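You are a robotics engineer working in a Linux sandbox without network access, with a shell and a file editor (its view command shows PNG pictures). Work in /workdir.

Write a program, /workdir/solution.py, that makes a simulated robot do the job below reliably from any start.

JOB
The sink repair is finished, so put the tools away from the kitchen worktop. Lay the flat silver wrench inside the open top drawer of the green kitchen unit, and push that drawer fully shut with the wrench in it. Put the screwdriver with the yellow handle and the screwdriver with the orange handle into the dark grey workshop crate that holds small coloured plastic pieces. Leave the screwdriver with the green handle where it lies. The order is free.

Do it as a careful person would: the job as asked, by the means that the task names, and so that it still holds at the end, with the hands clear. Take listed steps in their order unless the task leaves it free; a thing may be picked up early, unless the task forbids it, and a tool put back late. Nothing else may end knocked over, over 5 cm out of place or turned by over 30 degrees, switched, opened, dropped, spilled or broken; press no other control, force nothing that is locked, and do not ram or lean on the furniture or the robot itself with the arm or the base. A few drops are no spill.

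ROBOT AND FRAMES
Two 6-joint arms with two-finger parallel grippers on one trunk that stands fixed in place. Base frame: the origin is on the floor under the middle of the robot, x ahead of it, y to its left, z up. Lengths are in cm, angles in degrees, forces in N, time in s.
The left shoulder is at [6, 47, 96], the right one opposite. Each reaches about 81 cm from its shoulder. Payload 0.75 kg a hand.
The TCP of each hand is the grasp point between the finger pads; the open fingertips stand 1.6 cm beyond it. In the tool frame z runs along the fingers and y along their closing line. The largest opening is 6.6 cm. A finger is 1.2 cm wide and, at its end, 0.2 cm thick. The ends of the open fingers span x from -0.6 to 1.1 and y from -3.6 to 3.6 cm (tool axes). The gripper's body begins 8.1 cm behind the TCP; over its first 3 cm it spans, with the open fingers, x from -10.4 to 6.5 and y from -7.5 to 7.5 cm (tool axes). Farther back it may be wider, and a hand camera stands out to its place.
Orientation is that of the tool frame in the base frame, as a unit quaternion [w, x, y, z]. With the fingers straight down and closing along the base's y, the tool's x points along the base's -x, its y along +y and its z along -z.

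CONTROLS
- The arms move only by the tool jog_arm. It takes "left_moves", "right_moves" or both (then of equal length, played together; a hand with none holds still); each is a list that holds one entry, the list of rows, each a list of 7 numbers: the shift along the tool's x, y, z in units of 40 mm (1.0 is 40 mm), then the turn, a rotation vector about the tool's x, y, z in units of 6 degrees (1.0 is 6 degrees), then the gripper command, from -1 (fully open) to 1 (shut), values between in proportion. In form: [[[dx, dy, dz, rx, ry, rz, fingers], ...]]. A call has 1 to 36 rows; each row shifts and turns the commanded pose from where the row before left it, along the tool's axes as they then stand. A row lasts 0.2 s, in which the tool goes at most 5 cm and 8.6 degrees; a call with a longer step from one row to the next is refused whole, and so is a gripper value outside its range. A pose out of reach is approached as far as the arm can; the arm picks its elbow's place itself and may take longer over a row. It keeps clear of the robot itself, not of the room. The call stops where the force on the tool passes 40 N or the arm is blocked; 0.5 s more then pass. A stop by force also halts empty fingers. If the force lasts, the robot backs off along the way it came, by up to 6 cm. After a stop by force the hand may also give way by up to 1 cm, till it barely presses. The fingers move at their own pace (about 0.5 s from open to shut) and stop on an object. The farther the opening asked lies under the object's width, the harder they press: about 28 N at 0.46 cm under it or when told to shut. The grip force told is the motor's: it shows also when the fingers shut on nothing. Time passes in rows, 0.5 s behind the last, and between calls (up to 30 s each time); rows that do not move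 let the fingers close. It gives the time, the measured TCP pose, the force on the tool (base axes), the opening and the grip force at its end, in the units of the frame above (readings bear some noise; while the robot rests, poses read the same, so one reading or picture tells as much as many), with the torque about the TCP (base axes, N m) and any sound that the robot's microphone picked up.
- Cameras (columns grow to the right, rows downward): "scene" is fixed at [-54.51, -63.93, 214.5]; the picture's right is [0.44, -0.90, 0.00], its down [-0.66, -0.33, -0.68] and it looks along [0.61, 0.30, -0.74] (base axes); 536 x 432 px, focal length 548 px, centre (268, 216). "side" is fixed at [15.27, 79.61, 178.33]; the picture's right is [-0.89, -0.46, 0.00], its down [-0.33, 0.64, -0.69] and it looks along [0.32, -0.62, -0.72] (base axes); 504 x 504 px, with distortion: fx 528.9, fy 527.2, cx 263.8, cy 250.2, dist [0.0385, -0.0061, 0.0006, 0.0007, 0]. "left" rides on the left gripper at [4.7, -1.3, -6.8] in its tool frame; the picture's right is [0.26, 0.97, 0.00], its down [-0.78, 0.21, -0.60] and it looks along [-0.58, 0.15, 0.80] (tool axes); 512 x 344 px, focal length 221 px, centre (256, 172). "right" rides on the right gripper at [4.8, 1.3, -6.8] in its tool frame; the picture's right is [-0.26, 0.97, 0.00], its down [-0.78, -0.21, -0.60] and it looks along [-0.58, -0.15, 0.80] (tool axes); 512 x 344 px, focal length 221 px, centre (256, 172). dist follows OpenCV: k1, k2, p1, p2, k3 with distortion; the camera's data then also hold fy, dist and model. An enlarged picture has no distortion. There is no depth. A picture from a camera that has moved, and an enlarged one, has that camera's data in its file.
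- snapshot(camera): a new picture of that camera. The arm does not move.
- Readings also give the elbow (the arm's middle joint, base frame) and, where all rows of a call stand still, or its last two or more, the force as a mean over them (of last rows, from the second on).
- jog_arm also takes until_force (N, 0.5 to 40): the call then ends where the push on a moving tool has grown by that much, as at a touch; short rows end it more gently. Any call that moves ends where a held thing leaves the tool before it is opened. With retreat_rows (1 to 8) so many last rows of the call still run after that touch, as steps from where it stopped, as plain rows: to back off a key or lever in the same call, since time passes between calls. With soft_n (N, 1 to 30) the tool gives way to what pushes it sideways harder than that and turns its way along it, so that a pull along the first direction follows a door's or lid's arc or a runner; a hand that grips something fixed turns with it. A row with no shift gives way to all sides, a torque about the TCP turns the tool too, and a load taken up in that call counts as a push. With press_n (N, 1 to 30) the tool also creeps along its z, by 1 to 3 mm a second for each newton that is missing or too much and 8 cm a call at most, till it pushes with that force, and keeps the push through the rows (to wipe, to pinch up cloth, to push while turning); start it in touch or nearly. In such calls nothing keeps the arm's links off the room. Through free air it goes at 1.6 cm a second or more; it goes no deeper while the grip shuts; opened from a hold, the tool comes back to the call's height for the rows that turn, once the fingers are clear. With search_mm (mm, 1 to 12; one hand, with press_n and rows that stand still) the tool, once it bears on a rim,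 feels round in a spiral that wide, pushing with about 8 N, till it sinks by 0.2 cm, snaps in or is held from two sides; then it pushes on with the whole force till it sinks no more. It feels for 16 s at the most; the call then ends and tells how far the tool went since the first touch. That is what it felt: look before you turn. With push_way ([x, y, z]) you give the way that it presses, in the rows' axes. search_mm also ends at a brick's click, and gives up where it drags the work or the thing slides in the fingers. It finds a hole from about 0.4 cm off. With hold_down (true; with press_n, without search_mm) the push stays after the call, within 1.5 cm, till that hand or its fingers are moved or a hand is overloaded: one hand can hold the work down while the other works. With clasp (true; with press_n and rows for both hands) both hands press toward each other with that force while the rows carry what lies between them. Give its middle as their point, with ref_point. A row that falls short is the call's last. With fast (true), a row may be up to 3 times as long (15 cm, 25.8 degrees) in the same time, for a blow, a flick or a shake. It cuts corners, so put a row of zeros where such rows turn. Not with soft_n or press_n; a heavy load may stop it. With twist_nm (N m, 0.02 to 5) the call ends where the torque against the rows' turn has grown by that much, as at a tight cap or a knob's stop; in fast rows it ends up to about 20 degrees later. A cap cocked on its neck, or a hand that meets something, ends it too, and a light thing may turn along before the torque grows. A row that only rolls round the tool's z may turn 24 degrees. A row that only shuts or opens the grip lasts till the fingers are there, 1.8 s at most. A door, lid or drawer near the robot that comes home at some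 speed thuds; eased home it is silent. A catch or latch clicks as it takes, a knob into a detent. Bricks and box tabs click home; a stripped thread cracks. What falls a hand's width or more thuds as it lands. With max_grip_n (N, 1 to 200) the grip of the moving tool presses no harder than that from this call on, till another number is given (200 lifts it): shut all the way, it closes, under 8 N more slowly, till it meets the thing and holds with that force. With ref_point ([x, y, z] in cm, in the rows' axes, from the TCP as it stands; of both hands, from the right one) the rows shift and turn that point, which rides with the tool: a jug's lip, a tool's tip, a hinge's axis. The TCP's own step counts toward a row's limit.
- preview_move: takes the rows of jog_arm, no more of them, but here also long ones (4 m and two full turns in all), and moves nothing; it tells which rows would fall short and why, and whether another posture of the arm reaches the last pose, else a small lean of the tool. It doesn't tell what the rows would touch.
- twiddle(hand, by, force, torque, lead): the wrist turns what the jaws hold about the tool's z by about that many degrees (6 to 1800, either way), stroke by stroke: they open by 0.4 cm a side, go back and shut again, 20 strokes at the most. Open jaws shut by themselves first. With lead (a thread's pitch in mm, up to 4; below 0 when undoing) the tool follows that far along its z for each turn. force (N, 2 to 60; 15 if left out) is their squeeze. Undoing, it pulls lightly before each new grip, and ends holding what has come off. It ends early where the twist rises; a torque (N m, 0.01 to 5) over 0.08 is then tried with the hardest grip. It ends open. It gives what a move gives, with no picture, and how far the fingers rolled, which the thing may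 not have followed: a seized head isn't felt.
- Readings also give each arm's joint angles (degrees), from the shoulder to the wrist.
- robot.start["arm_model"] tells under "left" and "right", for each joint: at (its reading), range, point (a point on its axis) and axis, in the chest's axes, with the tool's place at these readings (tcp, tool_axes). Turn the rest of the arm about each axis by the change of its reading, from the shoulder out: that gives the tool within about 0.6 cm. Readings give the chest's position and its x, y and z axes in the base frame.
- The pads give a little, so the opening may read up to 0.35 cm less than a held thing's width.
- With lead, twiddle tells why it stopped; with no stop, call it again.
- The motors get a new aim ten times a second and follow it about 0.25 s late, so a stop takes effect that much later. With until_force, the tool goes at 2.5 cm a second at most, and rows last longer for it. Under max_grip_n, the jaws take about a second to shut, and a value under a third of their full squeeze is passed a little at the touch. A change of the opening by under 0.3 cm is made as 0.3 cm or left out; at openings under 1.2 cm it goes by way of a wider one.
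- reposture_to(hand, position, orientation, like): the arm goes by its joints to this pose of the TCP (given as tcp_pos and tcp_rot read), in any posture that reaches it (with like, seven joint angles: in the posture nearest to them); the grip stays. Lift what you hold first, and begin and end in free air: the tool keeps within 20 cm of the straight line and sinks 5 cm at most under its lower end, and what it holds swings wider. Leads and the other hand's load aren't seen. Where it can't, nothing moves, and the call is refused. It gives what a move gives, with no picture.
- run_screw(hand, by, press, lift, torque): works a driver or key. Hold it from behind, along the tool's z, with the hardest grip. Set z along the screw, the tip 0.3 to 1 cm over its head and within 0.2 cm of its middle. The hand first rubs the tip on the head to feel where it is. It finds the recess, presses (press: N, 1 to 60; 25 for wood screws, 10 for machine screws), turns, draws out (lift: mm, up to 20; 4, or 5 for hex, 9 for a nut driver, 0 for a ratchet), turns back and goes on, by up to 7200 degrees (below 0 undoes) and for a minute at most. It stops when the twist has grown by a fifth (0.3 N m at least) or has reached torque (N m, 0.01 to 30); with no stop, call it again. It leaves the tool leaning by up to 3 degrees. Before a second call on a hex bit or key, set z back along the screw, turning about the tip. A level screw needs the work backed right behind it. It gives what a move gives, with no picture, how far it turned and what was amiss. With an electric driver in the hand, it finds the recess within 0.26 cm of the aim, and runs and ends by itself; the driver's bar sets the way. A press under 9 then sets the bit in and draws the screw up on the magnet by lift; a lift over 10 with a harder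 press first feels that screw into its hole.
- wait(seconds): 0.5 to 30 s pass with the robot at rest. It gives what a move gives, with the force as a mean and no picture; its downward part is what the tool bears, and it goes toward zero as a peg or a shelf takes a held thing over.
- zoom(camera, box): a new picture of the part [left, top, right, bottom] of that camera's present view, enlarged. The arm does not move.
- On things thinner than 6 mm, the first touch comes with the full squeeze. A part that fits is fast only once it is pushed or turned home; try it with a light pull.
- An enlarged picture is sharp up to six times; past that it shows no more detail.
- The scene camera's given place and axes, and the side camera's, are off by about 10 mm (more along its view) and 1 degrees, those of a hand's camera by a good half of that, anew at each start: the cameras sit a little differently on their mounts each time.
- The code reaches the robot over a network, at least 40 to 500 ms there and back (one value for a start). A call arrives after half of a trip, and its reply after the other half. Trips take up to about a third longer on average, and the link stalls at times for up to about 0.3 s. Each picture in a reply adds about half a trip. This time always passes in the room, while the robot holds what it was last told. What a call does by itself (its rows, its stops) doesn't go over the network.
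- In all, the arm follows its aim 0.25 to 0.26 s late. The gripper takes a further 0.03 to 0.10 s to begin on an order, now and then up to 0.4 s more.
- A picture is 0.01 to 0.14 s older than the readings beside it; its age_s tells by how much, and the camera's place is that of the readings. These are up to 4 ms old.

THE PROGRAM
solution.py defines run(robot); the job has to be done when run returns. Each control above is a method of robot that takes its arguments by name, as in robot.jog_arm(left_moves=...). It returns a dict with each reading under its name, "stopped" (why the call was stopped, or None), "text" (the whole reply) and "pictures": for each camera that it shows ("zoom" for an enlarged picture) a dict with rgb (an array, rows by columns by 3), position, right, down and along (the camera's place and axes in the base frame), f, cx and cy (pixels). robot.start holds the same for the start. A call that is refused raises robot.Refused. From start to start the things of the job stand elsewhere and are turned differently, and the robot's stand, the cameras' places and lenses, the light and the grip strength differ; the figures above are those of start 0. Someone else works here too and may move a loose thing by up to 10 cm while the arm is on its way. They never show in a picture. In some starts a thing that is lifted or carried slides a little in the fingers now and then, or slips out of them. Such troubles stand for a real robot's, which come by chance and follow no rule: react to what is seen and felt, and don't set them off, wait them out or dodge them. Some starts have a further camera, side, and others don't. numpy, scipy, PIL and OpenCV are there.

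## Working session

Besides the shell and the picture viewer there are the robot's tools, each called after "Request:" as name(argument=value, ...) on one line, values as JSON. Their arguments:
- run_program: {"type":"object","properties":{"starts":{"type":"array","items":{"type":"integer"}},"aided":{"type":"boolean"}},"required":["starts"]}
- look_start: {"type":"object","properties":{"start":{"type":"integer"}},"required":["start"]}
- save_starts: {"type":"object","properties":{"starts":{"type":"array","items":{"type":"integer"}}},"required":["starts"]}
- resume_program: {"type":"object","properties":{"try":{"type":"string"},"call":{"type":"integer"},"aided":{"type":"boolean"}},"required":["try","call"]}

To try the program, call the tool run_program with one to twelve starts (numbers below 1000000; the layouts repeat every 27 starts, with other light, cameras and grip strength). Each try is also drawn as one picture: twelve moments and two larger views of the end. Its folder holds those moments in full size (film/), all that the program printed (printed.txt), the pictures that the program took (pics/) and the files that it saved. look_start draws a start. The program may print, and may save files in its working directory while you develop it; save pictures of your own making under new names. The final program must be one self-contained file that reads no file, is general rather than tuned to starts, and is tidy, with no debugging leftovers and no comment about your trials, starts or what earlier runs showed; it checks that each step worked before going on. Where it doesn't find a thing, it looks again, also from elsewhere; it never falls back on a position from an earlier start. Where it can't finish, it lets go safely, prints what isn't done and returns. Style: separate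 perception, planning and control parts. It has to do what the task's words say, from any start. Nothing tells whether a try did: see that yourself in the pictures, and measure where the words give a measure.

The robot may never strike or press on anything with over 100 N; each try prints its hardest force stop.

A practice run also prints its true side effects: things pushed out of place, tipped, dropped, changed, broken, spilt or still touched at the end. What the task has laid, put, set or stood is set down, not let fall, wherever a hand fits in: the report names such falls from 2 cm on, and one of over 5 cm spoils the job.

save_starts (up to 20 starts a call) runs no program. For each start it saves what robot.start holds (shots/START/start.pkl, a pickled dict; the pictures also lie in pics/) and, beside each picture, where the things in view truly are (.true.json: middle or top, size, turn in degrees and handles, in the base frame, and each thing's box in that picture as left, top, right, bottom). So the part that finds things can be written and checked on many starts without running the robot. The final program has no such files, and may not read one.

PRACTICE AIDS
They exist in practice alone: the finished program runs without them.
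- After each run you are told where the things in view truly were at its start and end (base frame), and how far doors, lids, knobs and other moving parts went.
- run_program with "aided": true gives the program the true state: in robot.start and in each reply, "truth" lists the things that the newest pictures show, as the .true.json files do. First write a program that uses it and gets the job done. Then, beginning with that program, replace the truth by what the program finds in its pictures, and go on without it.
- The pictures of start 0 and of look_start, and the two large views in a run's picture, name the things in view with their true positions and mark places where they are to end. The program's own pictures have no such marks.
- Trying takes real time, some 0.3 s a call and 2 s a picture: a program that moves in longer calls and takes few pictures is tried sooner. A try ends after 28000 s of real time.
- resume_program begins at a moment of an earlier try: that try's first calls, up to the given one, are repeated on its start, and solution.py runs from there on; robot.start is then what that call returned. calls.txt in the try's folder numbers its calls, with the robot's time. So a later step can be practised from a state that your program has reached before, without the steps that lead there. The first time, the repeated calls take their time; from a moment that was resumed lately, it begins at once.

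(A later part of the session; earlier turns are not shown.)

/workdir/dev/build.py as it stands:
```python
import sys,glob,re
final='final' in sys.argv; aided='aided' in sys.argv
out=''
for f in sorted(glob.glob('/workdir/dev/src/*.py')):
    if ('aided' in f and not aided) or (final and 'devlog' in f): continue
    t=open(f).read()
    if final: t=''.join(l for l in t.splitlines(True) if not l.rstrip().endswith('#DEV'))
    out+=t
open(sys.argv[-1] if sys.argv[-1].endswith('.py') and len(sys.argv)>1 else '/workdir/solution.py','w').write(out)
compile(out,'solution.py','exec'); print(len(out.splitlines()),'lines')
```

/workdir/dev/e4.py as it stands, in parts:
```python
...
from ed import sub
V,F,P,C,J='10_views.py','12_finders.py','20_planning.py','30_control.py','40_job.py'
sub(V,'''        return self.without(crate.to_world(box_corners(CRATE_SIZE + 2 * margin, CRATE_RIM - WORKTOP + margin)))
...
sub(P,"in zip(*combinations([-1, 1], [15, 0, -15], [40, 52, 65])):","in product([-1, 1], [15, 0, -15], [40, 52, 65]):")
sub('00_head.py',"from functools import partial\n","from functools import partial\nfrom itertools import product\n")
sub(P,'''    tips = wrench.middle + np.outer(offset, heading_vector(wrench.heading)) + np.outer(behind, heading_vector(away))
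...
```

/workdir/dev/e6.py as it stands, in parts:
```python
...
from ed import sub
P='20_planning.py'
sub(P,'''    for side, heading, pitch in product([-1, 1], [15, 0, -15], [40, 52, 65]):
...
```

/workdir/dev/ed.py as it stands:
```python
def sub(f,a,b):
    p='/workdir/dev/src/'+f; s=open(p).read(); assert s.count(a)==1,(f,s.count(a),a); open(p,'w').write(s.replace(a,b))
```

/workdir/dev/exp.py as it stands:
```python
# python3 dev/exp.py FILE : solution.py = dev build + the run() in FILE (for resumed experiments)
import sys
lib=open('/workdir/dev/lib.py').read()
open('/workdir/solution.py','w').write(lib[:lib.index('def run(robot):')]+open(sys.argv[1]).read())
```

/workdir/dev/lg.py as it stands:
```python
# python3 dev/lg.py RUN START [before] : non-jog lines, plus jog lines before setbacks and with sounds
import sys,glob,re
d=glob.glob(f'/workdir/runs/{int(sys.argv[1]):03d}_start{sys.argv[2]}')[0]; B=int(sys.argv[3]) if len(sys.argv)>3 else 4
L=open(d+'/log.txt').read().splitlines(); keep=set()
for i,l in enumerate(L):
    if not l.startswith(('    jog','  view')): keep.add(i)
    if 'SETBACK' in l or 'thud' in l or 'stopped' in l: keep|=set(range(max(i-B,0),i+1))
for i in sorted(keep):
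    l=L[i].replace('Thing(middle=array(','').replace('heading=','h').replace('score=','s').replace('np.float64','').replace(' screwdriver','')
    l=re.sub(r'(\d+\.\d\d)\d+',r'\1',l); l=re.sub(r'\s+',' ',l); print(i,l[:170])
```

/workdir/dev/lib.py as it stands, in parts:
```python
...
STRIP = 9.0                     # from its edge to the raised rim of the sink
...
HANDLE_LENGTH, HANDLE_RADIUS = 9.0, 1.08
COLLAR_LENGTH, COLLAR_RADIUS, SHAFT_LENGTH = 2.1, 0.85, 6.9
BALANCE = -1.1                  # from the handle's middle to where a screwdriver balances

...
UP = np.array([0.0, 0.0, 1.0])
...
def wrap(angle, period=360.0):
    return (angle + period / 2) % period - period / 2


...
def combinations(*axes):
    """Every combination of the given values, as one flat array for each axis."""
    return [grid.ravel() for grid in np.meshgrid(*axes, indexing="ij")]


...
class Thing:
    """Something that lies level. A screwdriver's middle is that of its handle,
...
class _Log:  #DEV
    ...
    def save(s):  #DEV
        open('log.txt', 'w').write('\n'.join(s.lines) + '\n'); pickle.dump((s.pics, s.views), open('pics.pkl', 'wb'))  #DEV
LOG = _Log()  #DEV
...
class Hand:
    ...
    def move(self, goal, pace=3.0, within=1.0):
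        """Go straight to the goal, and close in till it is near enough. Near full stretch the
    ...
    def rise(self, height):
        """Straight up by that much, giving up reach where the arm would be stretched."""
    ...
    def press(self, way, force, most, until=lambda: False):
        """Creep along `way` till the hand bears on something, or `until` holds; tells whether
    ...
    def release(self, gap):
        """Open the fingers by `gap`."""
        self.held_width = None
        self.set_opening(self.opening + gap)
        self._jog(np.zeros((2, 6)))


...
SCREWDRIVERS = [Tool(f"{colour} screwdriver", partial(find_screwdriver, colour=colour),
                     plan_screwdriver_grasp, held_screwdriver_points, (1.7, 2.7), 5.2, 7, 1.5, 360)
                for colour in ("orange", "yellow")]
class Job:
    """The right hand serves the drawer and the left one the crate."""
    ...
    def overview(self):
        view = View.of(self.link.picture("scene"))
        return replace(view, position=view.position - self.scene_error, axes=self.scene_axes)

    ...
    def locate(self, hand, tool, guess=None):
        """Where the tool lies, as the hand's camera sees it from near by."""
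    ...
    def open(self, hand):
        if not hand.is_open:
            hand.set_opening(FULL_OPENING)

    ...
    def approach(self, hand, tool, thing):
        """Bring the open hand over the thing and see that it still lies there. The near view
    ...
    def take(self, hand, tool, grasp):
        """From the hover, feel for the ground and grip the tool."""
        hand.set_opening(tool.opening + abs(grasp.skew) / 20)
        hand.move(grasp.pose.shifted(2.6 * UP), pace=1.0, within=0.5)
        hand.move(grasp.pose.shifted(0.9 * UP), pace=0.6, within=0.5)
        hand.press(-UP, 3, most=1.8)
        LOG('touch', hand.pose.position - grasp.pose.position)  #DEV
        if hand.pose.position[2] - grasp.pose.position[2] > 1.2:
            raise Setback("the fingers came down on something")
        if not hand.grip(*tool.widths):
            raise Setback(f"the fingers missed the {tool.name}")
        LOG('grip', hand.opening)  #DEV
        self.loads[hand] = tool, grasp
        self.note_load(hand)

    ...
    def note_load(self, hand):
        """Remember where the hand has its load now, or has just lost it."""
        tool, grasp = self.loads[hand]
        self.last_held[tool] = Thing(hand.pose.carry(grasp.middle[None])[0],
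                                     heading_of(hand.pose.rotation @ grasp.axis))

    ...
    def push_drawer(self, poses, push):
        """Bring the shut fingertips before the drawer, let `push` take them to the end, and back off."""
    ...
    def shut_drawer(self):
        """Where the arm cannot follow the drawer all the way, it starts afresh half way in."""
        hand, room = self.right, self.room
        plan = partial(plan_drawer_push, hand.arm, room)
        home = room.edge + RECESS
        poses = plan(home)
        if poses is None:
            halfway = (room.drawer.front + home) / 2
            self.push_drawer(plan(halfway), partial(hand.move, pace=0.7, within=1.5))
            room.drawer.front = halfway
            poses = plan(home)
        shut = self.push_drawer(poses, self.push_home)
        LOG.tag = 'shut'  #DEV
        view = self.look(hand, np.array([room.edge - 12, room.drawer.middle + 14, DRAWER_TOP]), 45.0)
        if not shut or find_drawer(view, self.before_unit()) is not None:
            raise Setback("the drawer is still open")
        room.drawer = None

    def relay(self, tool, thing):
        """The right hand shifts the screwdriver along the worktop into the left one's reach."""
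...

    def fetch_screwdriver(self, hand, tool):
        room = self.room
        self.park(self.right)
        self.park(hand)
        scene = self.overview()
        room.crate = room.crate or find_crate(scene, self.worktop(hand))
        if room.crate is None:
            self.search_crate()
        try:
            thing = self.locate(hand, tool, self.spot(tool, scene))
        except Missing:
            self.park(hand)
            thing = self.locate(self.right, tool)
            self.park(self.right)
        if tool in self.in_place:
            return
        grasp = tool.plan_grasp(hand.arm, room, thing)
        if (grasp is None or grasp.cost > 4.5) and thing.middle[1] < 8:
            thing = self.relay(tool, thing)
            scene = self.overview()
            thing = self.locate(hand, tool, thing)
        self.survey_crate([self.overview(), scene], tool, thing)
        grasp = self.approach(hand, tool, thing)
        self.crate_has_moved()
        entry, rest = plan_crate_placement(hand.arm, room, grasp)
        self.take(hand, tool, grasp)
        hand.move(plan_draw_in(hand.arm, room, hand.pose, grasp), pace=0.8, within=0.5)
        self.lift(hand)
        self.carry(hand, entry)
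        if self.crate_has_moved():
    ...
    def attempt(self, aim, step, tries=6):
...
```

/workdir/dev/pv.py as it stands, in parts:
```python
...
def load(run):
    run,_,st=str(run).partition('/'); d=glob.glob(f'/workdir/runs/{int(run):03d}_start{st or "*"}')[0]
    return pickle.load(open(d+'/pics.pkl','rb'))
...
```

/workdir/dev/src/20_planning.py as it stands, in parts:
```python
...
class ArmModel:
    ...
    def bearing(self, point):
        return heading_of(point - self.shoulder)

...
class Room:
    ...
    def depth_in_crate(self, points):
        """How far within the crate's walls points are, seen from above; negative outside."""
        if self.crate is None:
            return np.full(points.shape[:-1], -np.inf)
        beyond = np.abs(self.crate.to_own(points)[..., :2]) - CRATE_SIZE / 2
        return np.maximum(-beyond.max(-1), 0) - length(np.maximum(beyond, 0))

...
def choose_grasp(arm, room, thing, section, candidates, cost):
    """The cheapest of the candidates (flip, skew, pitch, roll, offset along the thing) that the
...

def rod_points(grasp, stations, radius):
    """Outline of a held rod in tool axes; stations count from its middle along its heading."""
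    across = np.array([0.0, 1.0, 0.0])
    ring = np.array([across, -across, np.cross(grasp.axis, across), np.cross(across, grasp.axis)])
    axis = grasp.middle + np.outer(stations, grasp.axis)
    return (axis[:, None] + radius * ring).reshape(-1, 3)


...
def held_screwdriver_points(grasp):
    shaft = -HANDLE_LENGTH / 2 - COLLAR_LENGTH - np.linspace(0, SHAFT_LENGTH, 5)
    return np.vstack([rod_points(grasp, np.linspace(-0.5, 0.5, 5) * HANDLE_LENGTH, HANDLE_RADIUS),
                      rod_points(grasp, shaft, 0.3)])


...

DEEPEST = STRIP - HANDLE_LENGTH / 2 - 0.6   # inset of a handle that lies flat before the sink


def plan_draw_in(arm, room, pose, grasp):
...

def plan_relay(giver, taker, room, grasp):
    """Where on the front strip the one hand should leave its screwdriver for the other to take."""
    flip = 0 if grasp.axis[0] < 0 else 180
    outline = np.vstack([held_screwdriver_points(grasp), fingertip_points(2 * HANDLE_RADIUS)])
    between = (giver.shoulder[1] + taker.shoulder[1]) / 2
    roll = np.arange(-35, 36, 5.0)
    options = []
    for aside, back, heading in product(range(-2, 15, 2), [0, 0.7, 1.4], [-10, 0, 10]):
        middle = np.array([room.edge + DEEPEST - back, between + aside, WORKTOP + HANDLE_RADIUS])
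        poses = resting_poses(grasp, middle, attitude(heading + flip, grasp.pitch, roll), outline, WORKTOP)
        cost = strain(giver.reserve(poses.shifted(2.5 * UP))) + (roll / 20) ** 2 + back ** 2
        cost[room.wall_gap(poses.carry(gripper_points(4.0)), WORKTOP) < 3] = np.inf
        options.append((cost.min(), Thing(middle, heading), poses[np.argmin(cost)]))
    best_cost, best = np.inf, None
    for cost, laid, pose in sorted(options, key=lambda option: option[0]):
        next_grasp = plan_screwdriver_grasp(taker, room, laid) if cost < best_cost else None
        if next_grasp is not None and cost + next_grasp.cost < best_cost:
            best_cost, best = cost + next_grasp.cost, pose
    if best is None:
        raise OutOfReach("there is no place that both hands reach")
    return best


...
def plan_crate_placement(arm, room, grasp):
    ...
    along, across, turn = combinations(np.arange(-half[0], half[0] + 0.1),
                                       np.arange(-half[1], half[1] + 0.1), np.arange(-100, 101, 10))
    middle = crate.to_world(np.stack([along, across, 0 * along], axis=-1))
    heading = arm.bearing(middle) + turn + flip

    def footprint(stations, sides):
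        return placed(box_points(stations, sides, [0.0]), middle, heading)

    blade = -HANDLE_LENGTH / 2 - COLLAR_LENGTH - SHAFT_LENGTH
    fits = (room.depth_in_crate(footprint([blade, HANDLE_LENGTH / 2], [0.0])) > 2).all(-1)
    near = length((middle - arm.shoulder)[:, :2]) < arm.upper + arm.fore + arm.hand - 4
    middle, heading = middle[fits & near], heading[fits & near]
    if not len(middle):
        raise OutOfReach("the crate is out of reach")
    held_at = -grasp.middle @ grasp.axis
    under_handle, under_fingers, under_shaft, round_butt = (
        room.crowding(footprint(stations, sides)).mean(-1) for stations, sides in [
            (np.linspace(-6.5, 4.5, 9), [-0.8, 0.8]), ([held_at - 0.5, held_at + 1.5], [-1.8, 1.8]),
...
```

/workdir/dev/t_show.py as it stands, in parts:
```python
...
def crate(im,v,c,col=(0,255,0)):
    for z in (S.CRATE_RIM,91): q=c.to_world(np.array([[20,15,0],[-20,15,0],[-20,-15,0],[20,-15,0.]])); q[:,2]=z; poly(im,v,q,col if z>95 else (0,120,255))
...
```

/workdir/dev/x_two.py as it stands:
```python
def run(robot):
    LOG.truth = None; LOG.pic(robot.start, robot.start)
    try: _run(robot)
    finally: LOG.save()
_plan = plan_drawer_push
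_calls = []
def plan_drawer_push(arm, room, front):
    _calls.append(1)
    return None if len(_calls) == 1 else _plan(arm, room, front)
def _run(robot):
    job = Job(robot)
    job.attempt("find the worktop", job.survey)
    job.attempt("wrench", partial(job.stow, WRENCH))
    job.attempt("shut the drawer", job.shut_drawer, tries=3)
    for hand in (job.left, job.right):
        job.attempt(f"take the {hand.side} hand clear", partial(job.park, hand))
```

```bash
cd /workdir && cat > /tmp/e1.py <<'E'
import sys; sys.path.insert(0,'/workdir/dev')
from ed import sub
J='40_job.py'
sub(J,'self.push_drawer(poses, self.push_home)','self.push_drawer(poses, partial(self.push_home, hand))')
E
python3 /tmp/e1.py; python3 dev/build.py dev/lib.py; python3 dev/exp.py dev/x_two.py; python3 dev/lg.py 33 268 6 | sed -n 1,200p | grep -n -A14 "put the orange" | head -30; grep -n "" runs/033_start268/calls.txt | sed -n '95,125p' | cut -c1-150
```

```text
1885 lines
17:81 ===== put the orange into the crate
18-85 search orange [56.13 26.37 92.08] [56.86, 25.76, 92.08]), h(1.09), s(0.74)) 0.75
19-86 twin [56.1 , 26.36, 92.08]), h(0.25), s(0.70)) 0.71
20-87 scene error [-0.76 0.6 0. ] [[77.07, 54.94, 91. ]), h(5.26), s(1.06)), [76.94, 54.93, 91. ]), h(5.00), s(1.07))]
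21-90 hand crate [76.74, 54.45, 91. ]), h(3.14), s(0.75))
22-91 grasp orange [56.86, 25.76, 92.08]), h(1.09), s(0.74)) pitch 42.00 skew 0.00 cost 0.66 [55.9 25.75 92.59]
23-96 hover saw [56.85, 26.13, 92.08]), h(2.03), s(0.90)) [0. 0.36 0. ] 0.91
24-97 crate placement 21.01 [ 70.23 53.78 109.77] [70.23 53.78 93.65] 3.48 3.70 fall 2.02 raised 6 roll 0 crowding 5.86
25-106 touch [ 0.16 0.1 -0.27]
26-109 grip 2.13
27-110  jog 159.00 l 4 [58.17, 25.8, 92.72] F [-19.0, 7.3, 5.4] w 2.11 g30 res 14.7 
28-111  jog 160.20 l 2 {'max_grip_n': 7} [58.26, 25.88, 92.72] F [-9.0, 3.2, 7.0] w 2.18 g8 res 14.6 
29-112  jog 161.40 l 2 [58.13, 26.02, 92.76] F [-9.1, 3.8, -2.9] w 2.19 g8 res 14.5 
30-113  jog 162.80 l 2 [58.24, 26.23, 93.02] F [0.6, 0.3, -5.9] w 2.18 g8 res 14.1 
31-114  jog 164.00 l 2 [58.44, 25.96, 93.73] F [8.9, -3.5, -4.6] w 2.18 g8 res 14.1 
--
35:118 ===== put the orange into the crate
36-123 search orange [65.24 39.99 91. ] None 0.36
37-126 search orange [76.94 54.93 91. ] None 0.47
38-135 search orange [63.7 14.1 91. ] [62.37, 37.29, 92.08]), h(4.38), s(0.68)) 0.47
39-136 twin None 0.43
40-137 twin None 0.43
41-138 scene error [-0.76 0.6 0. ] [[76.94, 54.96, 91. ]), h(4.94), s(1.05)), [76.95, 54.97, 91. ]), h(4.92), s(1.06))]
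42-139  jog 203.20 l 6 [52.63, 52.91, 114.85] F [-4.7, -1.9, -8.3] w 6.58 g0 res 5.3 
43-140  view 24 crate left play [-1.27 -0.36 -0.03] mount [ 3.91 -1.14 -6.52]
44-141 hand crate [76.85, 54.57, 91. ]), h(0.93), s(0.74))
45-142 SETBACK the orange is out of reach
46:143 ===== put the orange into the crate
47-147 search orange [65.24 39.99 91. ] None 0.35
48-150 search orange [76.95 54.97 91. ] None 0.47
95:95 168.0 s jog_arm
96:96 172.2 s jog_arm
97:97 172.5 s snapshot
98:98 173.9 s snapshot
99:99 177.3 s jog_arm
100:100 180.9 s jog_arm
101:101 181.2 s snapshot
102:102 184.0 s jog_arm
103:103 184.3 s snapshot
104:104 187.4 s jog_arm
105:105 188.6 s jog_arm
106:106 190.7 s jog_arm
107:107 192.1 s jog_arm
108:108 192.4 s snapshot
109:109 195.3 s jog_arm
110:110 196.8 s jog_arm
111:111 197.1 s snapshot
112:112 199.1 s snapshot
113:113 203.2 s jog_arm
114:114 203.5 s snapshot
115:115 207.8 s jog_arm
116:116 208.1 s snapshot
117:117 209.4 s snapshot
118:118 214.0 s jog_arm
119:119 214.3 s snapshot
120:120 217.0 s jog_arm
121:121 217.3 s snapshot
122:122 219.7 s jog_arm
123:123 222.3 s jog_arm
124:124 223.5 s jog_arm
125:125 223.8 s snapshot
```

Request:
run_program(starts=[246,28], aided=true)

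```text
start 246: the program ran to its end; ended at 125 s after 81 calls; force stops 0; side effects: none; picture: runs/036_start246/film.png
truly, at the start (base frame, cm): ten millimeter wrench middle [73.0, -39.7, 91.3], turned 40.0 degrees; top kitchen unit drawer inside top [59.8, -72.9, 76.8], turned -90.0 degrees; top kitchen unit drawer middle [53.2, -72.9, 78.7], slid to 32.0 (shut 0.0, open 47.5); screwdriver middle [57.0, -5.3, 92.1], turned 82.0 degrees; scrap crate middle [79.2, 40.3, 97.2], turned -8.0 degrees; screwdriver middle [57.0, 15.7, 92.1], turned 82.0 degrees; failed print middle [65.9, 48.6, 92.7], turned 75.0 degrees; failed print middle [65.6, 53.4, 92.7], turned -12.0 degrees; failed print middle [65.9, 41.9, 92.8], turned 152.0 degrees; failed print middle [63.9, 32.9, 92.9], turned 72.0 degrees
truly, at the end (base frame, cm): ten millimeter wrench middle [81.1, -69.4, 77.0], turned 2.0 degrees; top kitchen unit drawer middle [85.2, -72.9, 78.7], slid to 0.0 (shut 0.0, open 47.5); screwdriver middle [57.0, -5.3, 92.1], turned 82.0 degrees; scrap crate middle [79.2, 40.3, 97.2], turned -8.0 degrees; screwdriver middle [57.0, 15.7, 92.1], turned 82.0 degrees
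truly, parts that move: top kitchen unit drawer slides from 0 (shut) to 475 (open) mm: 320 at the start, 0 to 320 on the way, 0 at the end; toaster cancel button slides from 0 (shut) to 2 (open) mm: -0 at the start, -0 to -0 on the way, -0 at the end; toaster browning dial turns from 0 (shut) to 250 (open) degrees: 100 at the start, 100 to 100 on the way, 100 at the end; second kitchen unit drawer slides from 0 (shut) to 475 (open) mm: 0 at the start, 0 to 0 on the way, 0 at the end; third kitchen unit drawer slides from 0 (shut) to 475 (open) mm: 0 at the start, 0 to 0 on the way, 0 at the end

start 28: the program ran to its end; ended at 127 s after 74 calls; force stops 0; side effects: none; picture: runs/036_start28/film.png
truly, at the start (base frame, cm): ten millimeter wrench middle [62.3, -42.7, 91.3], turned -20.0 degrees; top kitchen unit drawer inside top [54.8, -77.8, 76.8], turned -90.0 degrees; top kitchen unit drawer middle [48.2, -77.8, 78.7], slid to 32.0 (shut 0.0, open 47.5); screwdriver middle [52.0, -10.3, 92.1], turned 82.0 degrees; scrap crate middle [73.4, 39.9, 97.0], turned 12.0 degrees; screwdriver middle [52.0, 10.7, 92.1], turned 82.0 degrees; failed print middle [58.1, 43.5, 92.6], turned 94.0 degrees; failed print middle [60.8, 49.1, 92.6], turned 174.0 degrees; failed print middle [60.3, 37.1, 92.6], turned 172.0 degrees; failed print middle [62.7, 41.8, 92.6], turned 15.0 degrees; failed print middle [61.3, 28.0, 92.6], turned 91.0 degrees
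truly, at the end (base frame, cm): ten millimeter wrench middle [75.4, -69.7, 77.0], turned 1.0 degrees; top kitchen unit drawer middle [80.2, -77.8, 78.7], slid to -0.0 (shut 0.0, open 47.5); screwdriver middle [52.0, -10.3, 92.1], turned 82.0 degrees; scrap crate middle [73.4, 39.9, 97.0], turned 12.0 degrees; screwdriver middle [52.0, 10.7, 92.1], turned 82.0 degrees
truly, parts that move: top kitchen unit drawer slides from 0 (shut) to 475 (open) mm: 320 at the start, 0 to 320.2 on the way, -0 at the end; toaster browning dial turns from 0 (shut) to 250 (open) degrees: 100 at the start, 100 to 100 on the way, 100 at the end; second kitchen unit drawer slides from 0 (shut) to 475 (open) mm: 0 at the start, 0 to 0 on the way, 0 at the end; third kitchen unit drawer slides from 0 (shut) to 475 (open) mm: 0 at the start, 0 to 0 on the way, 0 at the end
```

```bash
cd /workdir && python3 - <<'E'
import sys; sys.path.insert(0,'dev'); import pv
P,V=pv.load('33/268')
for i,p in enumerate(P[:27]): print(i,p[0],list(p[1]),end=' | ')
E
python3 dev/pv.py 33/268:17,18,20,21,22,23; sed -n 115,117p runs/033_start268/log.txt | cut -c1-330; sed -n 1,60p dev/src/12_finders.py
```

```text
0  ['scene', 'right', 'left', 'side'] | 1 survey ['scene'] | 2 survey ['left'] | 3 survey ['right'] | 4 drawer ['right'] | 5 drawer ['right'] | 6 locate wrench ['scene'] | 7 locate wrench ['right'] | 8 hover wrench ['right'] | 9 check wrench ['right'] | 10 shut ['right'] | 11 shut ['scene'] | 12 locate orange screwdriver ['left'] | 13 locate orange screwdriver ['scene'] | 14 crate ['left'] | 15 hover orange screwdriver ['left'] | 16 watch ['scene'] | 17 watch ['scene'] | 18 locate orange screwdriver ['scene'] | 19 locate orange screwdriver ['left'] | 20 locate orange screwdriver ['left'] | 21 locate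 orange screwdriver ['left'] | 22 locate orange screwdriver ['left'] | 23 locate orange screwdriver ['scene'] | 24 crate ['left'] | 25 crate ['scene'] | 26 locate orange screwdriver ['scene'] |     jog 164.00 l 2  [58.44, 25.96, 93.73] F [8.9, -3.5, -4.6] w 2.18 g8 res 14.1 
carry [ 61.39  32.91 109.77] [ 70.23  53.78 109.77]
    jog 168.00 l 18  [64.25, 40.09, 111.18] F [-1.2, 1.0, 0.8] w 0.00 g14 res 7.6 ['heard: thud, thud', 'stopped in row 12 (left hand): the held thing left the tool; the commanded pose is now the measured one']


# ======================================================================================
# Perception: things
# ======================================================================================

def ramp(value, low, high):
    """0 at `low`, rising to 1 at `high`."""
    return np.clip((value - low) / (high - low), 0.0, 1.0)


def balanced(view):
    """The picture from 0 to 1, without the colour cast of its pale surfaces."""
    rgb = view.rgb.astype(np.float32) / 255
    most, least = rgb.max(-1), rgb.min(-1)
    pale = (most > 0.4) & (most < 0.98) & (least > 0.68 * most)
    cast = np.median(rgb[pale] / most[pale, None], axis=0) if pale.sum() > 500 else np.ones(3)
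    return np.float32(rgb / cast * cast.min())


def darkness(view):
    """A measure in which a surface stands out from another by the same step in any light."""
    return -np.log(view.rgb.mean(-1, dtype=np.float32) + 12)


PAINTS = {  # least and greatest hue, least saturation
    "orange": (8, 36, 0.42), "yellow": (39, 72, 0.42), "green": (78, 175, 0.15), "any": (-9, 369, 0.42)}


def paint(view, colour):
    """For each pixel, how surely it shows this colour."""
    hue, saturation, value = np.moveaxis(cv2.cvtColor(balanced(view), cv2.COLOR_RGB2HSV), -1, 0)
    low, high, weakest = PAINTS[colour]
    return (ramp(hue, low - 3, low + 3) * ramp(hue, high + 3, high - 3)
            * ramp(saturation, weakest - 0.12, weakest + 0.12) * ramp(value, 0.06, 0.12))


def shown_mean(tests, doubt=0.1):
    """Weighted mean of the tests (weight, values, shown) that show in the picture,
    drawn toward zero where few of them do."""
    total = sum(weight * np.sum(values * shown, axis=-1) for weight, values, shown in tests)
    return total / sum(weight * np.sum(doubt + (1 - doubt) * shown, axis=-1) for weight, _, shown in tests)


def contrast(view, image, points, outward, gaps=(0.12, 0.35)):
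    """How much the image falls off across an outline, and where that shows."""
    pixel = length(points - view.position)[..., None] / view.focal
    steps = np.concatenate([outward * np.maximum(gap, 5 * gap * pixel) for gap in gaps], axis=-2)
    points = np.concatenate([points] * len(gaps), axis=-2)
    (inner, shown), (outer, also) = view.sample(image, points - steps), view.sample(image, points + steps)
    return inner - outer, shown & also


def best_fit(score, zone, rise, steps, period, least, promise=None):
    """The place (`rise` over the zone) and heading with the highest score(middles, headings),
    or None if that is under `least`; less is asked of a thing whose heading was known. The search
    starts from a grid with the given shift and turn steps, or from its most promising places."""
    step, turn_step = steps
    x, y = combinations(*map(np.arange, zone.low, zone.high, [step] * 2))
    places = np.stack([x, y, np.full(len(x), zone.height + rise)], axis=-1)
```

View /workdir/dev/g.png

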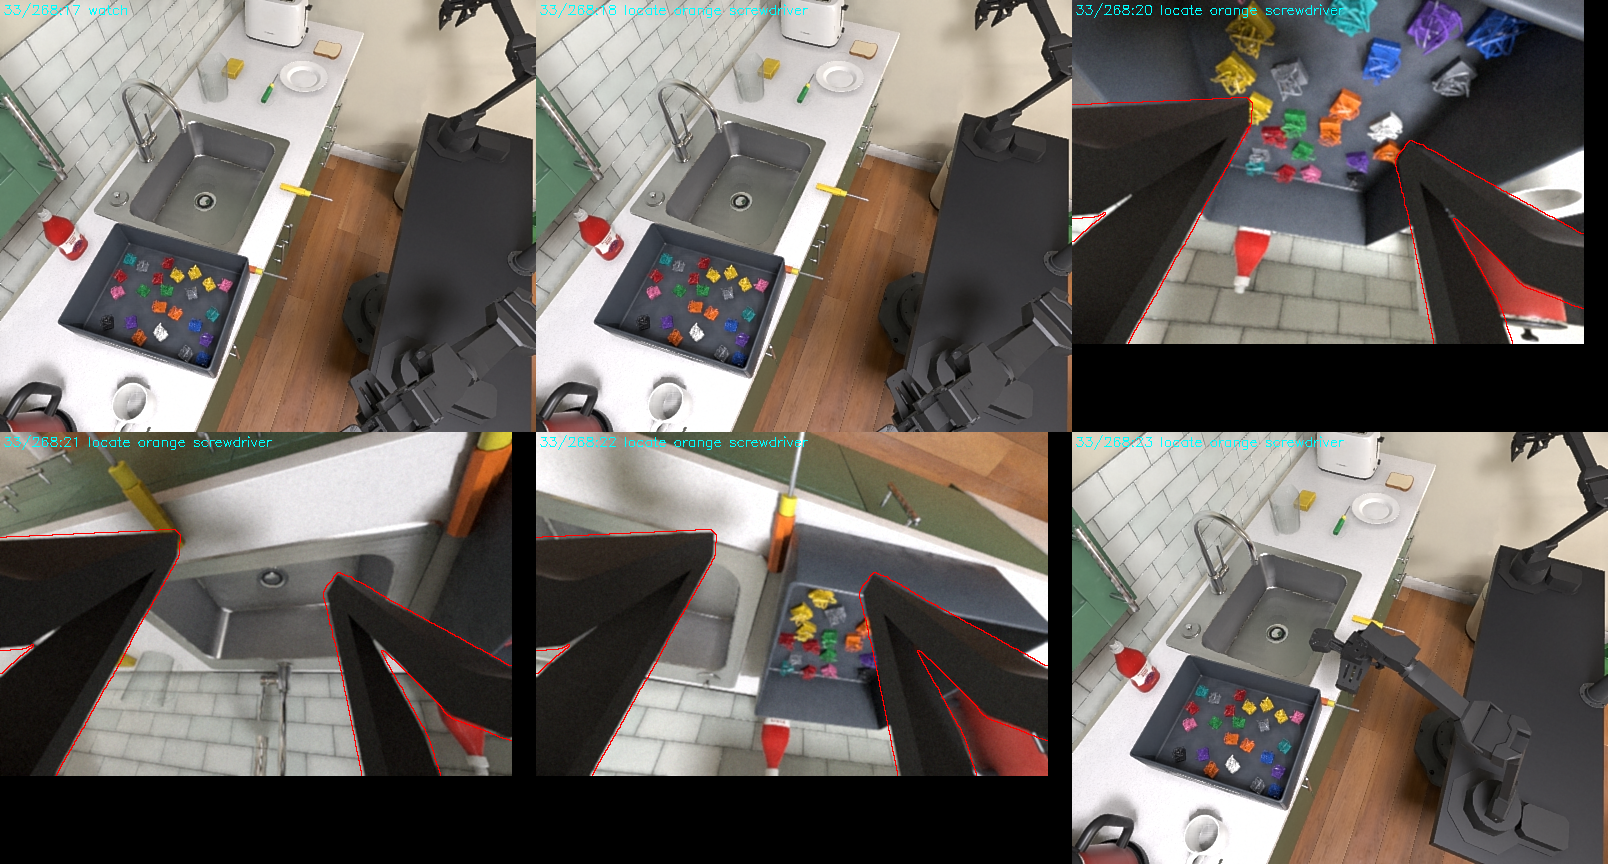

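```bash
cd /workdir && cat dev/x_set.py | head -30; cat dev/x_drop3.py; cat dev/src/01_devlog.py; sed -n 60,200p dev/src/12_finders.py
```

```text
def run(robot):
    link=Link(robot)
    hand=Hand.__new__(Hand); hand.link=link; hand.side='left'; hand.fingers=1.0; hand.held_width=2.19
    class A:
        play=np.eye(3); shoulder=np.array([6,47,96.])
        def reserve(s,p): return 3.0
    hand.arm=A(); link.hands={'left':hand}
    def show(t):
        r=link.readings; T=r.get('truth') or []
        print(t, np.round(hand.pose.position,2), r['left_width'], r['left_grasp_force'])
    def truth():
        r=robot.snapshot(camera='left'); T=r['truth']; T=T['things'] if isinstance(T,dict) else T
        print([np.round(t['centre'],1).tolist() for t in T if t['name']=='screwdriver' and t['centre'][1]>25])
    p0=hand.pose; show('start'); truth()
    try:
        hand.ease(1.5); show('eased'); truth()
        print(hand.press(-UP,3,most=3)); show('pressed'); truth()
    except Dropped: show('dropped')
    hand.release(1.0); truth()
    hand.move(hand.pose.shifted([-1,0,4]),pace=1.0)
def run(robot):
    LOG.truth = None; LOG.pic(robot.start, robot.start)
    try: _run(robot)
    finally: LOG.save()
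def _run(robot):
    job = Job(robot)
    done=set(); put=job.put
    def put2(hand, tool, entry, rest, slack):
        if tool is WRENCH:
            hand.release(1.5); job.note_load(hand); job.laid.add(tool); job.in_place.add(tool); return
        if tool not in done:
            done.add(tool); hand.move(rest.shifted(7.5*UP)); hand.release(1.5); hand.move(entry, pace=1.5, within=2.0); raise Dropped(hand)
        return put(hand, tool, entry, rest, slack)
    job.put=put2
    def settle(hand, tool, thing, slack):
        grasp = job.approach(hand, tool, thing)
        job.take(hand, tool, grasp, slack)
        job.lift(hand)
        hand.rise(6.0)
        hand.ease(7); hand.ease(7); hand.ease(7)
        job.put(hand, tool, grasp.hover, grasp.pose, slack + 0.6)
        print('re-laid')
    job.settle=settle
    job.attempt("find the worktop", job.survey)
    job.attempt("lay the wrench in the drawer", partial(job.stow, WRENCH), tries=1)
    job.attempt("shut the drawer", job.shut_drawer)
    tool=SCREWDRIVERS[0]
    job.attempt(f"put the {tool.name} into the crate", partial(job.stow, tool), tries=4)
    for hand in (job.left, job.right):
        job.attempt(f"take the {hand.side} hand clear", partial(job.park, hand))


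import pickle, time  #DEV
class _Log:  #DEV
    def __init__(s): s.lines = []; s.pics = []; s.tag = ''; s.truth = None; s.views = {}; s.best = 0.  #DEV
    def __call__(s, *a):  #DEV
        with np.printoptions(precision=2, suppress=True, linewidth=200): s.lines.append(' '.join(('%.2f' % x) if isinstance(x, float) else str(x) for x in a))  #DEV
    def jog(s, side, rows, options, r, res):  #DEV
        if 'truth' in r: s.truth = r['truth']  #DEV
        extra = [l for l in r['text'].split('\n') if not l.startswith(('left', 'right', 'chest', 'clock', 'stops so'))]  #DEV
        s('    jog', r['clock'], side[0], len(rows), {k: v for k, v in options.items() if k != 'push_way' and v != 200} or '', r[side + '_tcp_pos'], 'F', r[side + '_contact_force'], 'w', r[side + '_width'], 'g%.0f' % r[side + '_grasp_force'], 'res %.1f' % res, extra or '')  #DEV
    def pic(s, r, readings):  #DEV
        if 'truth' in r: s.truth = r['truth']  #DEV
        s.pics.append((s.tag, r['pictures'], r.get('truth'), {k: v for k, v in readings.items() if k not in ('pictures', 'text', 'truth', 'arm_model')})); return r  #DEV
    def view(s, v, hand):  #DEV
        s('  view', len(s.pics) - 1, s.tag, hand.side, 'play', Rotation.from_matrix(hand.arm.play).as_rotvec(degrees=True), 'mount', (v.position - hand.pose.position) @ hand.pose.rotation); s.views[len(s.pics) - 1] = (v.position, v.axes, np.packbits(v.hidden))  #DEV
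    def save(s):  #DEV
        open('log.txt', 'w').write('\n'.join(s.lines) + '\n'); pickle.dump((s.pics, s.views), open('pics.pkl', 'wb'))  #DEV
LOG = _Log()  #DEV
    places = np.stack([x, y, np.full(len(x), zone.height + rise)], axis=-1)
    places = places[zone.holds(places)]
    if not len(places):
        return None
    if promise is not None:
        places = places[np.argsort(-promise(places))[:600]]
    headings = (np.arange(0, period, turn_step) if zone.heading is None
                else zone.heading + turn_step * np.arange(-2, 3))
    scores = np.array([score(places, np.full(len(places), heading)) for heading in headings])
    fits = []
    for _ in range(6):
        turn, place = np.unravel_index(np.argmax(scores), scores.shape)
        fits.append([*places[place], headings[turn]])
        alike = np.abs(wrap(headings - headings[turn], period)) < 3 * turn_step
        scores[np.ix_(alike, length(places - places[place]) < 4 * step)] = -np.inf
    fits = np.array(fits)
    along, across, turn = combinations(*[[0, -1, 1]] * 3)
    for size in 0.8 ** np.arange(16):
        axis = heading_vector(fits[:, None, 3])
        shifts = size * step * (2 * along[:, None] * axis + across[:, None] * np.cross(UP, axis))
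        middles, turned = fits[:, None, :3] + shifts, fits[:, None, 3] + size * turn_step * turn
        scores = score(middles.reshape(-1, 3), turned.ravel()).reshape(turned.shape)
        scores[~zone.holds(middles)] = -np.inf
        best = np.arange(len(fits)), scores.argmax(-1)
        fits, scores = np.column_stack([middles[best], turned[best]]), scores[best]
    *middle, heading = fits[np.argmax(scores)]
    LOG.best = scores.max()  #DEV
    if scores.max() < (least if zone.heading is None else 0.45):
        return None
    return Thing(np.array(middle), wrap(heading, period), scores.max())


class Rods:
    """Level rods, at a batch of places and headings, as a view would show them.
    Stations count along a rod from its middle, and sides across it."""

    def __init__(self, view, middles, headings):
        self.view, self.middles = view, middles[:, None]
        self.axis = heading_vector(headings)[:, None]
        self.across = unit(np.cross(self.axis, self.middles - view.position))

    def points(self, stations, sides):
        stations, sides = combinations(stations, sides)
        return self.middles + stations[:, None] * self.axis + sides[:, None] * self.across

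    def sample(self, image, stations, side=0.0):
        return self.view.sample(image, self.points(stations, [side]))

    def flank(self, image, stations, side):
        return contrast(self.view, image, self.points(stations, [side]), np.sign(side) * self.across)

    def end(self, image, station, sides, radius):
        sight = unit(self.points([station], [0.0]) - self.view.position)
        outward = np.sign(station) * np.cross(sight, self.across)
        bulge = 0.9 * radius * np.abs(np.sum(sight * self.axis, axis=-1, keepdims=True))
        return contrast(self.view, image, self.points([station], sides) + bulge * outward, outward)


def find_screwdriver(view, zone, colour):
    """Fit the outline of a handle of this colour, its yellow collar and its steel shaft."""
    handle, collar, dark = paint(view, colour), paint(view, "yellow"), darkness(view)
    either = np.maximum(handle, collar)
    half = HANDLE_LENGTH / 2
    neck = -half - COLLAR_LENGTH
    grip = np.linspace(0.3 - half, half - 0.3, 8)
    steel = np.linspace(neck - 2, neck - SHAFT_LENGTH + 1, 4)

    def score(middles, headings):
        rods = Rods(view, middles, headings)
        own, own_shown = rods.sample(handle, np.linspace(-2, half - 1, 5))
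        (left, _), (core, shown), (right, _) = (rods.sample(dark, steel, side) for side in (-0.8, 0, 0.8))
        tests = [(2.0, 2 * own - 1, own_shown),
                 (2.0, ramp(np.minimum(np.abs(core - left), np.abs(core - right)), 0.03, 0.2), shown),
                 (2.0, *rods.end(handle, half, [-0.3, 0.3], HANDLE_RADIUS)),
                 (1.5, *rods.end(collar, neck, [-0.3, 0.3], COLLAR_RADIUS))]
        for side in (-1, 1):
            tests += [(1.0, *rods.flank(either, grip, side * HANDLE_RADIUS)),
                      (1.0, *rods.flank(collar, [neck + 0.3, neck + 1.3], side * COLLAR_RADIUS))]
        return shown_mean(tests, zone.doubt)

    def promise(middles):
        return np.prod(view.sample(handle, middles), axis=0) * ramp(middles[:, 0] - zone.low[0], -30, 4)

    return best_fit(score, zone, HANDLE_RADIUS, (0.8, 8.0), 360, 0.57, promise)


def find_wrench(view, zone):
    """Fit a grey bar with a head at each end that is darker than the ground on both its sides."""
    dark, grey = darkness(view), 1 - paint(view, "any")
    half = WRENCH_LENGTH / 2
    shank = np.linspace(2.5 - half, half - 2.5, 9)
    heads = np.array([-1, 1]) * (half - WRENCH_HEAD / 2)

    def ridge(rods, stations, sides=(-0.5, 0, 0.5)):
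        beside = sides[-1] + 1.1
        (left, shown), (right, also) = (rods.sample(dark, stations, side) for side in (-beside, beside))
        core = np.mean([rods.sample(dark, stations, side)[0] for side in sides], axis=0)
        step = core - np.maximum(left, right) - 0.5 * np.abs(left - right)
        return ramp(step, 0.0, 0.2) * ramp(step, 1.3, 0.9) * rods.sample(grey, stations)[0], shown & also

    def score(middles, headings):
        rods = Rods(view, middles, headings)
        beyond, beyond_shown = ridge(rods, [-half - 2.5, -half - 1, half + 1, half + 2.5])
        outline = []
        for side in (-1, 1):
            outline += [(0.5, *rods.flank(dark, shank, side * WRENCH_WIDTH / 2)),
                        (0.7, *rods.flank(dark, heads, side * WRENCH_HEAD / 2)),
                        (0.7, *rods.end(dark, side * half, [-0.7, 0.7], WRENCH_THICKNESS / 2))]
        tests = [(weight, np.tanh(step / 0.3), shown) for weight, step, shown in outline]
        tests += [(3.0, *ridge(rods, shank)), (4.0, *ridge(rods, heads, (-0.85, 0.85)))]
        return shown_mean(tests, zone.doubt) - 0.25 * np.mean(beyond * beyond_shown, axis=-1)

    def promise(middles):
        return np.max([np.prod(ridge(Rods(view, middles, np.full(len(middles), heading)), [-1.5, 0, 1.5]),
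                               axis=0).sum(-1) for heading in np.arange(0.0, 180, 22.5)], axis=0)

    return best_fit(score, zone, WRENCH_THICKNESS / 2, (0.7, 5.0), 180, 0.64, promise)


def silhouette_contrast(view, image, corners, gaps):
    """For a batch of boxes, how the image falls off round each one's outline, and where that shows.
    A wall that faces the camera adds its foot to the outline, and any other its top."""
    top, foot = corners[:, :4], corners[:, 4:]
    next_top, next_foot = np.roll(top, -1, axis=1), np.roll(foot, -1, axis=1)
    facing = np.sum(np.cross(foot - top, next_top - top) * (view.position - top), axis=-1, keepdims=True) > 0
    first, last = np.where(facing, foot, top), np.where(facing, next_foot, next_top)
    stroke = np.repeat(np.arange(8), [8] * 4 + [3] * 4)
    share = np.concatenate([np.linspace(0.08, 0.92, 8)] * 4 + [[0.2, 0.5, 0.8]] * 4)[:, None]
    first, last = (np.hstack([first, last])[:, stroke],
                   np.hstack([last, np.roll(first, -1, axis=1)])[:, stroke])
    points = first + share * (last - first)
    outward = unit(np.cross(points - view.position, last - first + 1e-6))
    step, shown = contrast(view, image, points, outward, gaps)
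    return step, shown & np.tile(length(last - first) > 1, len(gaps))


def find_crate(view, zone):
    """Fit the outline and the light rim of a dark, bluish grey box with coloured pieces in it."""
    dark = darkness(view)
    red, _, blue = np.moveaxis(np.log(view.rgb + np.float32(12)), -1, 0)
    plastic = dark + 4 * cv2.GaussianBlur(np.clip(blue - red, -0.3, 0.3), (0, 0), 1.0)
```

```bash
cd /workdir && cat > /tmp/e1.py <<'E'
import sys; sys.path.insert(0,'/workdir/dev')
from ed import sub
H='00_head.py';P='20_planning.py'; J='40_job.py'
sub(H,'''COLLAR_LENGTH, COLLAR_RADIUS, SHAFT_LENGTH = 2.1, 0.85, 6.9
''','''COLLAR_LENGTH, COLLAR_RADIUS = 2.1, 0.85
SHAFT_LENGTH, SHAFT_RADIUS = 6.9, 0.3
NECK = -HANDLE_LENGTH / 2 - COLLAR_LENGTH   # from the handle's middle to where the shaft begins
''')
sub(P,'''def rod_points(grasp, stations, radius):''','''def plan_shaft_grasp(arm, room, screwdriver):
    """Fingers on the shaft, as near the handle as the walls allow."""
    candidates = flip, skew, pitch, roll, offset = combinations(
        [0, 180], np.arange(-15, 16, 5), np.arange(0, 43, 6), np.arange(-20, 21, 5),
        NECK - np.arange(1, SHAFT_LENGTH - 1, 0.7))
    turn = wrap(screwdriver.heading + flip + skew - arm.bearing(screwdriver.middle))
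    cost = ((skew / 9) ** 2 + (roll / 10) ** 2 + ((pitch - 30) / 20) ** 2 + (NECK - offset) / 2
            + np.where(np.abs(turn) < 125, 0, np.inf))
    return choose_grasp(arm, room, screwdriver, (2 * SHAFT_RADIUS, 2 * HANDLE_RADIUS), candidates, cost)


def rod_points(grasp, stations, radius):''')
sub(P,'''    shaft = -HANDLE_LENGTH / 2 - COLLAR_LENGTH - np.linspace(0, SHAFT_LENGTH, 5)
''','''    shaft = NECK - np.linspace(0, SHAFT_LENGTH, 5)
''')
sub(P,'rod_points(grasp, shaft, 0.3)','rod_points(grasp, shaft, SHAFT_RADIUS)')
sub(P,'''    blade = -HANDLE_LENGTH / 2 - COLLAR_LENGTH - SHAFT_LENGTH
''','''    blade = NECK - SHAFT_LENGTH
''')
F='12_finders.py'
sub(F,'''    neck = -half - COLLAR_LENGTH
''','')
s=open('/workdir/dev/src/'+F).read()
import re
a=s.index('def find_screwdriver'); b=s.index('def find_wrench')
s=s[:a]+re.sub(r'\bneck\b','NECK',s[a:b])+s[b:]
open('/workdir/dev/src/'+F,'w').write(s)
sub(P,'''def plan_relay(giver, taker, room, grasp):''','''def plan_draw_out(room, screwdriver):
    """Shifts that bring a screwdriver from beside the crate forward onto the strip, then along it."""
    forward = min(room.edge + DEEPEST - screwdriver.middle[0], 0)
    aside = np.sign(screwdriver.middle[1] - room.crate.middle[1])
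    aside *= ELBOW_ROOM + room.depth_in_crate(screwdriver.middle)
    return np.array([[forward, 0, 0], [forward, aside, 0]])


def plan_relay(giver, taker, room, grasp):''')
sub(P,'''DEEPEST = STRIP - HANDLE_LENGTH / 2 - 0.6   # inset of a handle that lies flat before the sink
''','''DEEPEST = STRIP - HANDLE_LENGTH / 2 - 0.6   # inset of a handle that lies flat before the sink
ELBOW_ROOM = 11.0                           # how far from the crate the hand takes a handle with ease
''')
sub(J,'''        hand.press(-UP, 3, most=1.8)
        LOG('touch\'''','''        hand.press(-UP, 3, most=1.8 if grasp.pose.position[0] > self.room.edge - 0.5 else 0.5)
        LOG('touch\'''')
sub(J,'''    def fetch_screwdriver(self, hand, tool):''','''    def draw_out(self, hand, tool, thing):
        """Slide a screwdriver that lies hard by the crate into the open, holding it by its shaft."""
        by_shaft = replace(tool, plan_grasp=plan_shaft_grasp, widths=(0.15, tool.widths[1]), opening=3.5)
        self.take(hand, by_shaft, self.approach(hand, by_shaft, thing))
        for pose in map(hand.pose.shifted, plan_draw_out(self.room, thing)):
            hand.move(pose, pace=0.6, within=0.6)
        self.note_load(hand)
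        hand.release(2.5)
        hand.rise(4.0)
        return self.last_held[by_shaft]

    def fetch_screwdriver(self, hand, tool):''')
sub(J,'''        if (grasp is None or grasp.cost > 4.5) and thing.middle[1] < 8:
            thing = self.relay(tool, thing)
            scene = self.overview()
            thing = self.locate(hand, tool, thing)
''','''        awkward = grasp is None or grasp.cost > 4.5
        if awkward and thing.middle[1] < 8:
            thing = self.relay(tool, thing)
            scene = self.overview()
            thing = self.locate(hand, tool, thing)
        elif (awkward and room.depth_in_crate(thing.middle) > 3 - ELBOW_ROOM
              and plan_shaft_grasp(hand.arm, room, thing)):
            thing = self.locate(hand, tool, self.draw_out(hand, tool, thing))
''')
E
python3 /tmp/e1.py; python3 dev/build.py dev/lib.py
cat > dev/x_res.py <<'E'
def resumed(robot, run, layout):
    import glob
    P, V = pickle.load(open(glob.glob(f'/workdir/runs/{run}')[0] + '/pics.pkl', 'rb'))
    st = pickle.load(open(f'/workdir/shots/{layout}/start.pkl', 'rb'))
    class R:
        Refused = robot.Refused
        start = {**robot.start, 'pictures': P[0][1], 'arm_model': st['arm_model'], 'chest position': st['chest position']}
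        def __getattr__(s, n): return getattr(robot, n)
    return Job(R())
def run(robot):
    LOG.truth = None
    try: _run(robot)
    finally: LOG.save()
def _run(robot):
    job = resumed(robot, '033_start268', 25)
    job.attempt("find the worktop", job.survey)
    tool = SCREWDRIVERS[0]
    job.last_held[tool] = Thing(np.array([65., 40, 110]), 0.)
    job.attempt(f"put the {tool.name} into the crate", partial(job.stow, tool))
    for hand in (job.left, job.right):
        job.attempt(f"take the {hand.side} hand clear", partial(job.park, hand))
E
python3 dev/exp.py dev/x_res.py; grep -n "class HandCamera" -A45 dev/src/10_views.py
```

```text
1921 lines
110:class HandCamera:
111-    """Makes true views of a hand's pictures. What stays dark in all the pictures of the
112-    open hand is its fingers, and their tips tell how the camera sits on its mount."""
113-
114-    TIPS = np.array([[0.3, -3.3, FINGERTIP], [0.3, 3.3, FINGERTIP]])
115-
116-    def __init__(self, picture):
117-        self.brightest = picture["rgb"].max(-1)
118-        self.offset = np.zeros(3)   # of the camera from its given place, in tool axes
119-        self.plays = []             # the turns found so far, as rotation vectors
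120-
121-    def _calibrate(self, view, hand, fingers):
122-        pixels = np.argwhere(fingers)[:, ::-1]
123-        normal, target = 0.01 * np.eye(3), np.zeros(3)
124-        for tip in self.TIPS:
125-            expected, root = view.pixels(hand.carry(np.array([tip, tip + [0.0, 0.1 * tip[1], -1.0]])))
126-            near = pixels[length(pixels - expected) < 55]
127-            if not len(near):
128-                return
129-            ray = view.rays(near[np.argmax(near @ (expected - root))]) @ hand.rotation
130-            across = np.eye(3) - np.outer(ray, ray)
131-            normal += across
132-            target += across @ (tip - (view.position - hand.position) @ hand.rotation)
133-        offset = np.linalg.solve(normal, target)
134-        if length(offset) < 2.2:
135-            self.offset = offset
136-
137-    def view(self, picture, hand, crate):
138-        """The open hand's view, and the turn from the tool's axes as read (`hand`) to the true
139-        ones. The crate, which is not square to the kitchen, has no say in that."""
140-        view = View.of(picture)
141-        self.brightest = np.maximum(self.brightest, view.rgb.max(-1))
142-        fingers = finger_mask(self.brightest)
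143-        self._calibrate(view, hand, fingers)
144-        mount = (view.position - hand.position) @ hand.rotation + self.offset
145-        play = Rotation.from_rotvec(np.median(self.plays or [np.zeros(3)], axis=0)).as_matrix()
146-        view = replace(view, axes=hand.rotation @ play @ hand.rotation.T @ view.axes,
147-                       hidden=ndimage.binary_dilation(fingers, iterations=4))
148-        turn = levelling_turn(view.without_crate(crate, 2.5), 2.0 if self.plays else 3.0)
149-        tool = turn @ hand.rotation @ play
150-        self.plays.append(Rotation.from_matrix(hand.rotation.T @ tool).as_rotvec())
151-        return (replace(view, position=hand.position + SAG + tool @ mount, axes=turn @ view.axes),
152-                hand.rotation.T @ tool)
```

Request:
resume_program(try="033_start268", call=97)

```text
start 268: the program ran to its end; ended at 474 s after 170 calls; force stops 0; side effects: driver on the floor; picture: runs/037_start268/film.png
truly, at the start (base frame, cm): ten millimeter wrench middle [65.5, -25.5, 91.3], turned 90.0 degrees; top kitchen unit drawer inside top [54.8, -62.8, 76.8], turned -90.0 degrees; top kitchen unit drawer middle [48.2, -62.8, 78.7], slid to 32.0 (shut 0.0, open 47.5); screwdriver middle [52.0, 4.7, 92.1], turned 82.0 degrees; scrap crate middle [76.7, 54.9, 97.0], turned 5.0 degrees; screwdriver middle [52.0, 25.7, 92.1], turned 82.0 degrees; failed print middle [63.4, 44.4, 92.6], turned 84.0 degrees; failed print middle [63.3, 53.6, 92.6], turned 165.0 degrees; failed print middle [61.9, 60.2, 92.6], turned 88.0 degrees; failed print middle [60.5, 64.7, 92.6], turned 1.0 degrees; failed print middle [66.3, 57.9, 92.6], turned 9.0 degrees; failed print middle [68.0, 45.9, 92.6], turned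 -36.0 degrees
truly, at the end (base frame, cm): ten millimeter wrench middle [75.6, -55.4, 77.0], turned -1.0 degrees; top kitchen unit drawer middle [80.2, -62.8, 78.7], slid to 0.0 (shut 0.0, open 47.5); screwdriver middle [52.0, 4.7, 92.1], turned 82.0 degrees; scrap crate middle [76.7, 55.0, 97.0], turned 5.0 degrees; screwdriver middle [11.6, 28.1, 1.1], turned -88.0 degrees
truly, parts that move: top kitchen unit drawer slides from 0 (shut) to 475 (open) mm: 320 at the start, 0 to 320 on the way, 0 at the end; second kitchen unit drawer slides from 0 (shut) to 475 (open) mm: 0 at the start, 0 to 0 on the way, 0 at the end; toaster lever slides from 0 (shut) to 76 (open) mm: -0 at the start, -0 to -0 on the way, -0 at the end; third kitchen unit drawer slides from 0 (shut) to 475 (open) mm: 0 at the start, 0 to 0 on the way, 0 at the end; toaster cancel button slides from 0 (shut) to 2 (open) mm: -0 at the start, -0 to -0 on the way, -0 at the end; toaster browning dial turns from 0 (shut) to 250 (open) degrees: 100 at the start, 100 to 100 on the way, 100 at the end
While trying to put the orange screwdriver into the crate: the orange screwdriver is not to be seen.
While trying to put the orange screwdriver into the crate: the orange screwdriver is not to be seen.
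Not done: put the orange screwdriver into the crate.
```

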